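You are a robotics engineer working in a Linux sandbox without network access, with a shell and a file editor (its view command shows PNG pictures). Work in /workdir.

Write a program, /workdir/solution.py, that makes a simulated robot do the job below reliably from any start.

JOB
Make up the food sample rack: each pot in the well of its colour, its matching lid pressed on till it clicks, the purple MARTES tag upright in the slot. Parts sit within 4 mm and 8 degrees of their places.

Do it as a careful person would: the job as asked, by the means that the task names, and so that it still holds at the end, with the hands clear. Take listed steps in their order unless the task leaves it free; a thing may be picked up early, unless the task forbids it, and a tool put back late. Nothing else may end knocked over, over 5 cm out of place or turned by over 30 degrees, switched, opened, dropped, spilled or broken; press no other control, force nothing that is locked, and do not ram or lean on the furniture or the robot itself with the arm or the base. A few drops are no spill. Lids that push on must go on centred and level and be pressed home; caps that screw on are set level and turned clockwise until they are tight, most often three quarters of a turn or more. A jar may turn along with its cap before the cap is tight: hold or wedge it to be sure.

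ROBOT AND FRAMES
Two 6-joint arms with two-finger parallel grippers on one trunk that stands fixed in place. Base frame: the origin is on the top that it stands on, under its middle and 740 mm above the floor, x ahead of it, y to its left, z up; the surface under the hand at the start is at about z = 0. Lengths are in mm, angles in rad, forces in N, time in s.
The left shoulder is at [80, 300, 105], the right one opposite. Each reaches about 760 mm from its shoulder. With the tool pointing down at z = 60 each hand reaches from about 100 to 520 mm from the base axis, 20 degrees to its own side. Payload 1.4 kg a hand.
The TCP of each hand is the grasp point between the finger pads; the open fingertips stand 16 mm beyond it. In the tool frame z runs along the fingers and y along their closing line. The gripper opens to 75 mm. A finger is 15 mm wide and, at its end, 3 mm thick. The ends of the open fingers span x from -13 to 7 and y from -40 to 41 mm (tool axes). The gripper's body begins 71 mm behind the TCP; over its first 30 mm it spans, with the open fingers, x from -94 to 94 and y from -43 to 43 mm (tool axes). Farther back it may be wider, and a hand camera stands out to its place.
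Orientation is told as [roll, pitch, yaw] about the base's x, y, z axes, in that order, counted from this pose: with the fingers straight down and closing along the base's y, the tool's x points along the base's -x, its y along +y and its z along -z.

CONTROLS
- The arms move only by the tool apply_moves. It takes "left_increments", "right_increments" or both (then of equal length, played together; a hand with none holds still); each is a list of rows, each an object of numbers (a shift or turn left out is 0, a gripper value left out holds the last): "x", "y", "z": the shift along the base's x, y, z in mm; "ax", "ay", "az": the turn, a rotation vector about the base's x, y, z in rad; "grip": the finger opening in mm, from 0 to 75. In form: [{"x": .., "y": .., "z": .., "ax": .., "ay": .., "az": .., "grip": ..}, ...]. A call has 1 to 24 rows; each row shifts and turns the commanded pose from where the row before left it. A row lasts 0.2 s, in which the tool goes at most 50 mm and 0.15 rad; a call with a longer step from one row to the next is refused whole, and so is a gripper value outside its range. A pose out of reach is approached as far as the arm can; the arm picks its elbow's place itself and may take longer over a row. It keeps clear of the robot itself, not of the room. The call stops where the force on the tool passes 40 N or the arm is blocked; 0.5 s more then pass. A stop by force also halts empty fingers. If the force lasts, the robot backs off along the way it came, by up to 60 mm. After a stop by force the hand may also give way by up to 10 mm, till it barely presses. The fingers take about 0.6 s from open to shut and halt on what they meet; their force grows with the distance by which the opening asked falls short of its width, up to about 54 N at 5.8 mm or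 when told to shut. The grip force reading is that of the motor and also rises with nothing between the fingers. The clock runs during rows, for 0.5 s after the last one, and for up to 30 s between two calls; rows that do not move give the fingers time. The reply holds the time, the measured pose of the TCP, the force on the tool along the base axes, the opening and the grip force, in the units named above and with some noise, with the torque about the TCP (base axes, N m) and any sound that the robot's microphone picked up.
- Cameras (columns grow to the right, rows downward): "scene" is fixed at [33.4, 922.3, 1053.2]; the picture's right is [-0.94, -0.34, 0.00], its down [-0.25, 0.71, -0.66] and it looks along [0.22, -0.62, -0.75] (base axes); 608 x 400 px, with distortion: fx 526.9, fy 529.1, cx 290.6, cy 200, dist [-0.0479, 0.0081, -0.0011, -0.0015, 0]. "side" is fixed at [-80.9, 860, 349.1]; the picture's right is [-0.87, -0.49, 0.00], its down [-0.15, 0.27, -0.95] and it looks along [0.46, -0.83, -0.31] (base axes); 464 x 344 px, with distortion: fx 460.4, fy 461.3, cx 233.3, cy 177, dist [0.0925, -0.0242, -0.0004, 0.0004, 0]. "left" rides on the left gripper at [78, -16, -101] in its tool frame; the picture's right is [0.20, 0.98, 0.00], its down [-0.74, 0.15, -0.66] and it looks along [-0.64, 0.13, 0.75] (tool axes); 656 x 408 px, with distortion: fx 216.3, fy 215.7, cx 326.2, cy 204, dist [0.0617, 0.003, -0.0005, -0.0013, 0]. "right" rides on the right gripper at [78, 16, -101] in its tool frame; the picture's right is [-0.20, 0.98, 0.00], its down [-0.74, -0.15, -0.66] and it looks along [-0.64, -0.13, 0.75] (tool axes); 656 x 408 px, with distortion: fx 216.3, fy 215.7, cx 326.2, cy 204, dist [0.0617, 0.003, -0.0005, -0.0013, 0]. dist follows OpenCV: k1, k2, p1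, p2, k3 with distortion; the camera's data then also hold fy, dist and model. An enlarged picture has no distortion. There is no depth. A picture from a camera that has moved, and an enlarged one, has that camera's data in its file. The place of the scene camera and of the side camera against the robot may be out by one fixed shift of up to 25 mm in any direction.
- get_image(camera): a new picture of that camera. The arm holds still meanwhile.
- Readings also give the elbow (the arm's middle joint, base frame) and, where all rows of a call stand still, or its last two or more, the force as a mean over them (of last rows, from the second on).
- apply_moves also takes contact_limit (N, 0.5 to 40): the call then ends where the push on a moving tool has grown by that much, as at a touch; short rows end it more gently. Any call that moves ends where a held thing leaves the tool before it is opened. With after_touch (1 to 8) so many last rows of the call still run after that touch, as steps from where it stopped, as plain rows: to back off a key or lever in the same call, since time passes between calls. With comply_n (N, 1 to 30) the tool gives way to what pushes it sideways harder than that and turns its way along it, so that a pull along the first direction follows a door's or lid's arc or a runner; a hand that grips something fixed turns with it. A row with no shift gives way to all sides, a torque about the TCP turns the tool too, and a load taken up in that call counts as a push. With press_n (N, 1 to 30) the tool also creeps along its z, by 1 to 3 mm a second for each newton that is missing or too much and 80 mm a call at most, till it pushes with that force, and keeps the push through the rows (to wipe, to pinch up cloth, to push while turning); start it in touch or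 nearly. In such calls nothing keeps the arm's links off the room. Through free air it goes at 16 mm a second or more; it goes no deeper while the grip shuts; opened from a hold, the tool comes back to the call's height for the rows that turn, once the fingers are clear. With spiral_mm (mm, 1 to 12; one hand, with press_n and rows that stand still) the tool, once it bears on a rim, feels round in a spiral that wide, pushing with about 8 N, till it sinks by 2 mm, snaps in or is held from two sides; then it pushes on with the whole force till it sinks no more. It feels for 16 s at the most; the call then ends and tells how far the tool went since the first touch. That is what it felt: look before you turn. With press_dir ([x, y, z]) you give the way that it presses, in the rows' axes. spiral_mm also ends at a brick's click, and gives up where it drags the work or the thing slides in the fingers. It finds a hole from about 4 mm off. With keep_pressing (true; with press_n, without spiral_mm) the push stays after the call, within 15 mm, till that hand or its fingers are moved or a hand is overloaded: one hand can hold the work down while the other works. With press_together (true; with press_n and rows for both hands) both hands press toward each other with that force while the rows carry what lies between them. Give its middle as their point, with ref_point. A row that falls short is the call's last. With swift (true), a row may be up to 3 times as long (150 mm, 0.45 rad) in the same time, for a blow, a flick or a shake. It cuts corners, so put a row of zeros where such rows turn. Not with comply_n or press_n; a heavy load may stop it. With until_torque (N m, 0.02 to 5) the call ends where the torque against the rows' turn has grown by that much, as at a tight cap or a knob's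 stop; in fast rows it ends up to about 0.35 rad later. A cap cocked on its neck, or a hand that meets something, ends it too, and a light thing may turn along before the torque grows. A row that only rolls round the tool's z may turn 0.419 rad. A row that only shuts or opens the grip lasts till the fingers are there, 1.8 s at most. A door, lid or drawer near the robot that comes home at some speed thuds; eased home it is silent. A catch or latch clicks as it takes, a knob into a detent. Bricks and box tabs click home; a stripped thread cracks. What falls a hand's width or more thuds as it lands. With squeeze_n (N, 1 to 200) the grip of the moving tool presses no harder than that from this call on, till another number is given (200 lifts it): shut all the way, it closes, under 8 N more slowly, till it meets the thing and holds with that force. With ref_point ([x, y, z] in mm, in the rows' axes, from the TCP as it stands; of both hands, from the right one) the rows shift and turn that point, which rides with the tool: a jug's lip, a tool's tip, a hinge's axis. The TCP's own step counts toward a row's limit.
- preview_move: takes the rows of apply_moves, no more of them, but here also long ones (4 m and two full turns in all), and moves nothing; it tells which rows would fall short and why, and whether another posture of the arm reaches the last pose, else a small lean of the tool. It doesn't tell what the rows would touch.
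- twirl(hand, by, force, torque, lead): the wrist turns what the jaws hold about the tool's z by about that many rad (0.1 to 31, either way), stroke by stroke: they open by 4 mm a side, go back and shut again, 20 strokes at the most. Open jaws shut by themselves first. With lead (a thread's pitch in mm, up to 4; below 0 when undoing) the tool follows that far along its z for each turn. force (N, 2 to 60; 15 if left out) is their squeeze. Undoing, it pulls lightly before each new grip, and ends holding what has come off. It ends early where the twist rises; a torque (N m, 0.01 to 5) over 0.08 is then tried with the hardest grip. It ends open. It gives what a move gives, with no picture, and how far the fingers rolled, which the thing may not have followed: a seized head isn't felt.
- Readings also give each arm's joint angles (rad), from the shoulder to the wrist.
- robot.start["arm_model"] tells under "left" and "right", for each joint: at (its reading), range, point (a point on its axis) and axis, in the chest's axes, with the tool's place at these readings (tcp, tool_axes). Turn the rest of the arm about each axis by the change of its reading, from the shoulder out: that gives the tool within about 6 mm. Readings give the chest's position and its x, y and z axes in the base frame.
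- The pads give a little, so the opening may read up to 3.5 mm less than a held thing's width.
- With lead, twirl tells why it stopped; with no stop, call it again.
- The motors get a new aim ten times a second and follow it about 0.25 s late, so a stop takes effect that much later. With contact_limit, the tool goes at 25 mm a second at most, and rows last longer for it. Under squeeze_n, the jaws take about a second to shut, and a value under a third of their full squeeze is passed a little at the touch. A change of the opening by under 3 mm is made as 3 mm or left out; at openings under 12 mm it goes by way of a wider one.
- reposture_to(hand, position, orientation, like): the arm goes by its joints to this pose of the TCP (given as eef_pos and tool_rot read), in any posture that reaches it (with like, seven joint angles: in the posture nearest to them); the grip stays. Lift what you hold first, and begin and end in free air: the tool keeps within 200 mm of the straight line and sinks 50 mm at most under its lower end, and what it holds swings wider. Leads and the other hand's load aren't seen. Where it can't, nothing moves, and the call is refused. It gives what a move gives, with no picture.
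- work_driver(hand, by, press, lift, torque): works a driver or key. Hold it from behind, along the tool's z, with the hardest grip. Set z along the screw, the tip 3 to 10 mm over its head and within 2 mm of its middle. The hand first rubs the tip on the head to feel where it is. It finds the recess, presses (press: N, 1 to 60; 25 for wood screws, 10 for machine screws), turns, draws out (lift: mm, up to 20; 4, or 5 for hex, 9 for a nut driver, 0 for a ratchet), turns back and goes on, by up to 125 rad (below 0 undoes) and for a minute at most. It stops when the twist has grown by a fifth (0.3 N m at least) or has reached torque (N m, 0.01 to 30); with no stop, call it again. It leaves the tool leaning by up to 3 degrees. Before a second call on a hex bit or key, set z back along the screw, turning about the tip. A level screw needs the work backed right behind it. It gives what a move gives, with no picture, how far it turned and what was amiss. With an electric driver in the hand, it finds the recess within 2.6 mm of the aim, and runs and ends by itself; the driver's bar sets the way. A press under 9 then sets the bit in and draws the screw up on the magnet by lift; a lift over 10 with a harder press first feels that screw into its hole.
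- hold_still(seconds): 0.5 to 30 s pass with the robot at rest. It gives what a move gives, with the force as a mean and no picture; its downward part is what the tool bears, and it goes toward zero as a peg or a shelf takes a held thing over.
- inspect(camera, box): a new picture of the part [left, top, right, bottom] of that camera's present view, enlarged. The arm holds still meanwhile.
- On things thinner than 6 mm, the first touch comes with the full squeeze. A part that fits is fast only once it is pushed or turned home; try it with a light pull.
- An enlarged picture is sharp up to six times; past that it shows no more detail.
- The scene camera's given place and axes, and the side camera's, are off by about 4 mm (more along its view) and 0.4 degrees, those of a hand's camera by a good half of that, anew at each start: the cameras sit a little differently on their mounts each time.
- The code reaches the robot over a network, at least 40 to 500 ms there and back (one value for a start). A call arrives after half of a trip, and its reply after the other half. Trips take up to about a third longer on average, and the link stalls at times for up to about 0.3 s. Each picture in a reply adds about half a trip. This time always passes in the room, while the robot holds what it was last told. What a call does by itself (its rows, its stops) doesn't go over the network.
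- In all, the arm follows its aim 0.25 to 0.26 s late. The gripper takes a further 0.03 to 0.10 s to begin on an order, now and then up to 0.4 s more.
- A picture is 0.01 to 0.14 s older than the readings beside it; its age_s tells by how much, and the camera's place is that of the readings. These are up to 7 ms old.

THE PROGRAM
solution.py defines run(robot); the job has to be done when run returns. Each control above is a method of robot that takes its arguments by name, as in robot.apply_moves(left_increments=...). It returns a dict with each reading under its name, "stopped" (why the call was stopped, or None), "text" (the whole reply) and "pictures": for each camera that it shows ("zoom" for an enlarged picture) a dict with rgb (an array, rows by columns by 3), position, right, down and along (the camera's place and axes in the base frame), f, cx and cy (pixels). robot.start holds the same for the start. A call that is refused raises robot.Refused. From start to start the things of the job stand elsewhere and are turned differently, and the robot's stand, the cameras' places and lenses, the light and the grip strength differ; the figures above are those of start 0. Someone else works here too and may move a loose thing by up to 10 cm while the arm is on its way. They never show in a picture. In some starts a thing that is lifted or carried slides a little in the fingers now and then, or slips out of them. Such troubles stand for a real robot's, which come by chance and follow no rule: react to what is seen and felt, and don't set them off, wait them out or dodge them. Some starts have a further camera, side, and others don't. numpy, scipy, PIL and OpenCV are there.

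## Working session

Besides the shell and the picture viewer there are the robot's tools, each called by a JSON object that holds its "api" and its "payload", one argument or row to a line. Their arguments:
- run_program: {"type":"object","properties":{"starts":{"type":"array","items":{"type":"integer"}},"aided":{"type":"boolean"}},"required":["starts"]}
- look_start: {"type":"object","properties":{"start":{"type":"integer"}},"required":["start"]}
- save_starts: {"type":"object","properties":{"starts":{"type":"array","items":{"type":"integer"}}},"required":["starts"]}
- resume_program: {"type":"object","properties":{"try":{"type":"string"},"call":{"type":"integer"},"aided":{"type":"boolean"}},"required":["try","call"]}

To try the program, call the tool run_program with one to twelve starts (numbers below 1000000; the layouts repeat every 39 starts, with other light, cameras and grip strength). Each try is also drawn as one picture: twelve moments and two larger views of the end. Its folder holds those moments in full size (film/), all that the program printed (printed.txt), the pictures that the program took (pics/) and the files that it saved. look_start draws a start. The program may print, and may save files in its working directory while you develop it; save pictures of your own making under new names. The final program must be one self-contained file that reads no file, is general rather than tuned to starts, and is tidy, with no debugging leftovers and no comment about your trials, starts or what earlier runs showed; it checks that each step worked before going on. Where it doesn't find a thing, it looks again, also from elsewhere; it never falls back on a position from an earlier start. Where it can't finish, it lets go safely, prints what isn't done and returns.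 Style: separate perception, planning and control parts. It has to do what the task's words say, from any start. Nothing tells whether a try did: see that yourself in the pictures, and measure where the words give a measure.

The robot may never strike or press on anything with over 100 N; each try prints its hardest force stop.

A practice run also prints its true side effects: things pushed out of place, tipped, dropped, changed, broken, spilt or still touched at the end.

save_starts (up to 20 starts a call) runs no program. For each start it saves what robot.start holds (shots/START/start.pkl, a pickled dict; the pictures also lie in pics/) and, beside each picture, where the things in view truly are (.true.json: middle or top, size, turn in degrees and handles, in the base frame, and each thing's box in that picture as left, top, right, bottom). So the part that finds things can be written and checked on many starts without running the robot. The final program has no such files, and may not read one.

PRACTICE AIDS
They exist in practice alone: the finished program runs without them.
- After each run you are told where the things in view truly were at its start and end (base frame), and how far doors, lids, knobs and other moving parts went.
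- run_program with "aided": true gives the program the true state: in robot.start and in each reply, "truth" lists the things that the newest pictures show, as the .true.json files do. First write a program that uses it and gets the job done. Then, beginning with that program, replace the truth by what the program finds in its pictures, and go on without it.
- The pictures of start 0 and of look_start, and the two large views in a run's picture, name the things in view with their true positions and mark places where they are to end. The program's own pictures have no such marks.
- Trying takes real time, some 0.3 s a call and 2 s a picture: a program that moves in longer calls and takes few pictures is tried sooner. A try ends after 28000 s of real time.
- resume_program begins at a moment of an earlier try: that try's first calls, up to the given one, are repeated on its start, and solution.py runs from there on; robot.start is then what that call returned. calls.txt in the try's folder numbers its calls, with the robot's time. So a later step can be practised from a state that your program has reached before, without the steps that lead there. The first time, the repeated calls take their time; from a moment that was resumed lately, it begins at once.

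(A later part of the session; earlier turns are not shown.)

```bash
cd /workdir; for s in 2 3 5 6 7 8; do echo "--- $s"; grep -E "=====|Setback|Left for|Not done|made up|snap|stopped|Traceback" runs/013_start$s/log.txt | sed -E 's/===== the //; s/.*(#[0-9]+).*F(\[[^]]*\]).*snap.*/snap\1/' | cut -c1-150 | tr '\n' '|'; echo; done
```

```text
--- 2
orange pot|blue pot|red pot|green pot|yellow pot|orange lid|orange lid|snap#190|blue lid|Setback: the blue lid has been moved.|blue lid|blue lid|snap#242|red lid|snap#267|red lid|Setback: the red lid doesn't click.|red lid|Setback: the red lid doesn't click.|red lid|Setback: the red lid doesn't click.|red lid|Setback: the red lid doesn't click.|red lid|Setback: the red lid doesn't click.|red lid|Setback: the red lid doesn't click.|green lid|green lid|snap#443|yellow lid|yellow lid|snap#488|purple tag|Setback: the purple tag can't be set down the way it is held.|Setback: there is no place for the purple tag.|purple tag|Setback: the purple tag can't be set down the way it is held.|Setback: there is no place for the purple tag.|purple tag|red lid|Setback: the red lid doesn't click.|red lid|Setback: the red lid doesn't click.|red lid|Setback: the red lid doesn't click.|red lid|Setback: the red lid doesn't click.|red lid|Setback: the red lid doesn't click.|red lid|Setback: the red lid doesn't click.|red lid|Setback: the red lid doesn't click.|red lid|Setback: the red lid doesn't click.|red lid|Setback: the red lid doesn't click.|red lid|Setback: the red lid doesn't click.|red lid|Setback: the red lid doesn't click.|red lid|Setback: the red lid doesn't click.|Not done: the red lid.|
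--- 3
orange pot|  #47 t71 l n15 d[ 111.9 -201.9   83.1]   -> [310.4 315.9 129. ] F[-1.4 -0.1 -1.3] w19.4 g0.1 stopped in row 5 (left hand): the held thing left the to|Setback: stopped in row 5 (left hand): the held thing left the tool; the commanded pose is now the measured one.|orange pot|blue pot|red pot|green pot|yellow pot|orange lid|orange lid|snap#199|blue lid|blue lid|snap#243|red lid|red lid|snap#279|green lid|green lid|snap#313|yellow lid|yellow lid|snap#352|purple tag|The rack is made up.|
--- 5
orange pot|blue pot|red pot|green pot|yellow pot|orange lid|orange lid|snap#184|blue lid|blue lid|snap#219|red lid|red lid|snap#256|green lid|snap#279|green lid|Setback: the green lid doesn't click.|green lid|Setback: the green lid doesn't click.|green lid|Setback: the green lid doesn't click.|green lid|Setback: the green lid doesn't click.|green lid|Setback: the green lid doesn't click.|green lid|Setback: the green lid doesn't click.|yellow lid|snap#395|yellow lid|Setback: the yellow lid doesn't click.|yellow lid|Setback: the yellow lid doesn't click.|yellow lid|Setback: the yellow lid doesn't click.|yellow lid|Setback: the yellow lid doesn't click.|yellow lid|Setback: the yellow lid doesn't click.|yellow lid|Setback: the yellow lid doesn't click.|purple tag|green lid|Setback: the green lid doesn't click.|green lid|Setback: the green lid doesn't click.|green lid|Setback: the green lid doesn't click.|green lid|Setback: the green lid doesn't click.|green lid|Setback: the green lid doesn't click.|green lid|Setback: the green lid doesn't click.|yellow lid|Setback: the yellow lid doesn't click.|yellow lid|Setback: the yellow lid doesn't click.|yellow lid|Setback: the yellow lid doesn't click.|yellow lid|Setback: the yellow lid doesn't click.|yellow lid|Setback: the yellow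 lid doesn't click.|yellow lid|Setback: the yellow lid doesn't click.|green lid|Setback: the green lid doesn't click.|green lid|Setback: the green lid doesn't click.|green lid|Setback: the green lid doesn't click.|green lid|Setback: the green lid doesn't click.|green lid|Setback: the green lid doesn't click.|green lid|Setback: the green lid doesn't click.|yellow lid|Setback: the yellow lid doesn't click.|yellow lid|Setback: the yellow lid doesn't click.|yellow lid|Setback: the yellow lid doesn't click.|yellow lid|Setback: the yellow lid doesn't click.|yellow lid|Setback: the yellow lid doesn't click.|yellow lid|Setback: the yellow lid doesn't click.|Not done: the green lid, the yellow lid.|
--- 6
orange pot|blue pot|red pot|green pot|yellow pot|orange lid|orange lid|snap#223|blue lid|blue lid|snap#266|red lid|red lid|snap#307|green lid|green lid|snap#342|yellow lid|yellow lid|snap#378|purple tag|The rack is made up.|
--- 7
orange pot|blue pot|red pot|green pot|yellow pot|orange lid|orange lid|snap#202|blue lid|blue lid|snap#232|red lid|red lid|snap#266|green lid|green lid|snap#292|yellow lid|yellow lid|snap#331|purple tag|The rack is made up.|
--- 8
orange pot|blue pot|red pot|green pot|yellow pot|Setback: the yellow pot isn't where it was.|yellow pot|orange lid|snap#190|orange lid|Setback: the orange lid doesn't click.|orange lid|Setback: the orange lid doesn't click.|orange lid|Setback: the orange lid doesn't click.|orange lid|Setback: the orange lid doesn't click.|orange lid|Setback: the orange lid doesn't click.|orange lid|Setback: the orange lid doesn't click.|blue lid|blue lid|snap#367|red lid|red lid|snap#402|green lid|green lid|snap#447|yellow lid|yellow lid|snap#486|purple tag|orange lid|Setback: the orange lid doesn't click.|orange lid|Setback: the orange lid doesn't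 click.|orange lid|Setback: the orange lid doesn't click.|orange lid|Setback: the orange lid doesn't click.|orange lid|Setback: the orange lid doesn't click.|orange lid|Setback: the orange lid doesn't click.|orange lid|Setback: the orange lid doesn't click.|orange lid|Setback: the orange lid doesn't click.|orange lid|Setback: the orange lid doesn't click.|orange lid|Setback: the orange lid doesn't click.|orange lid|Setback: the orange lid doesn't click.|orange lid|Setback: the orange lid doesn't click.|Not done: the orange lid.|
```

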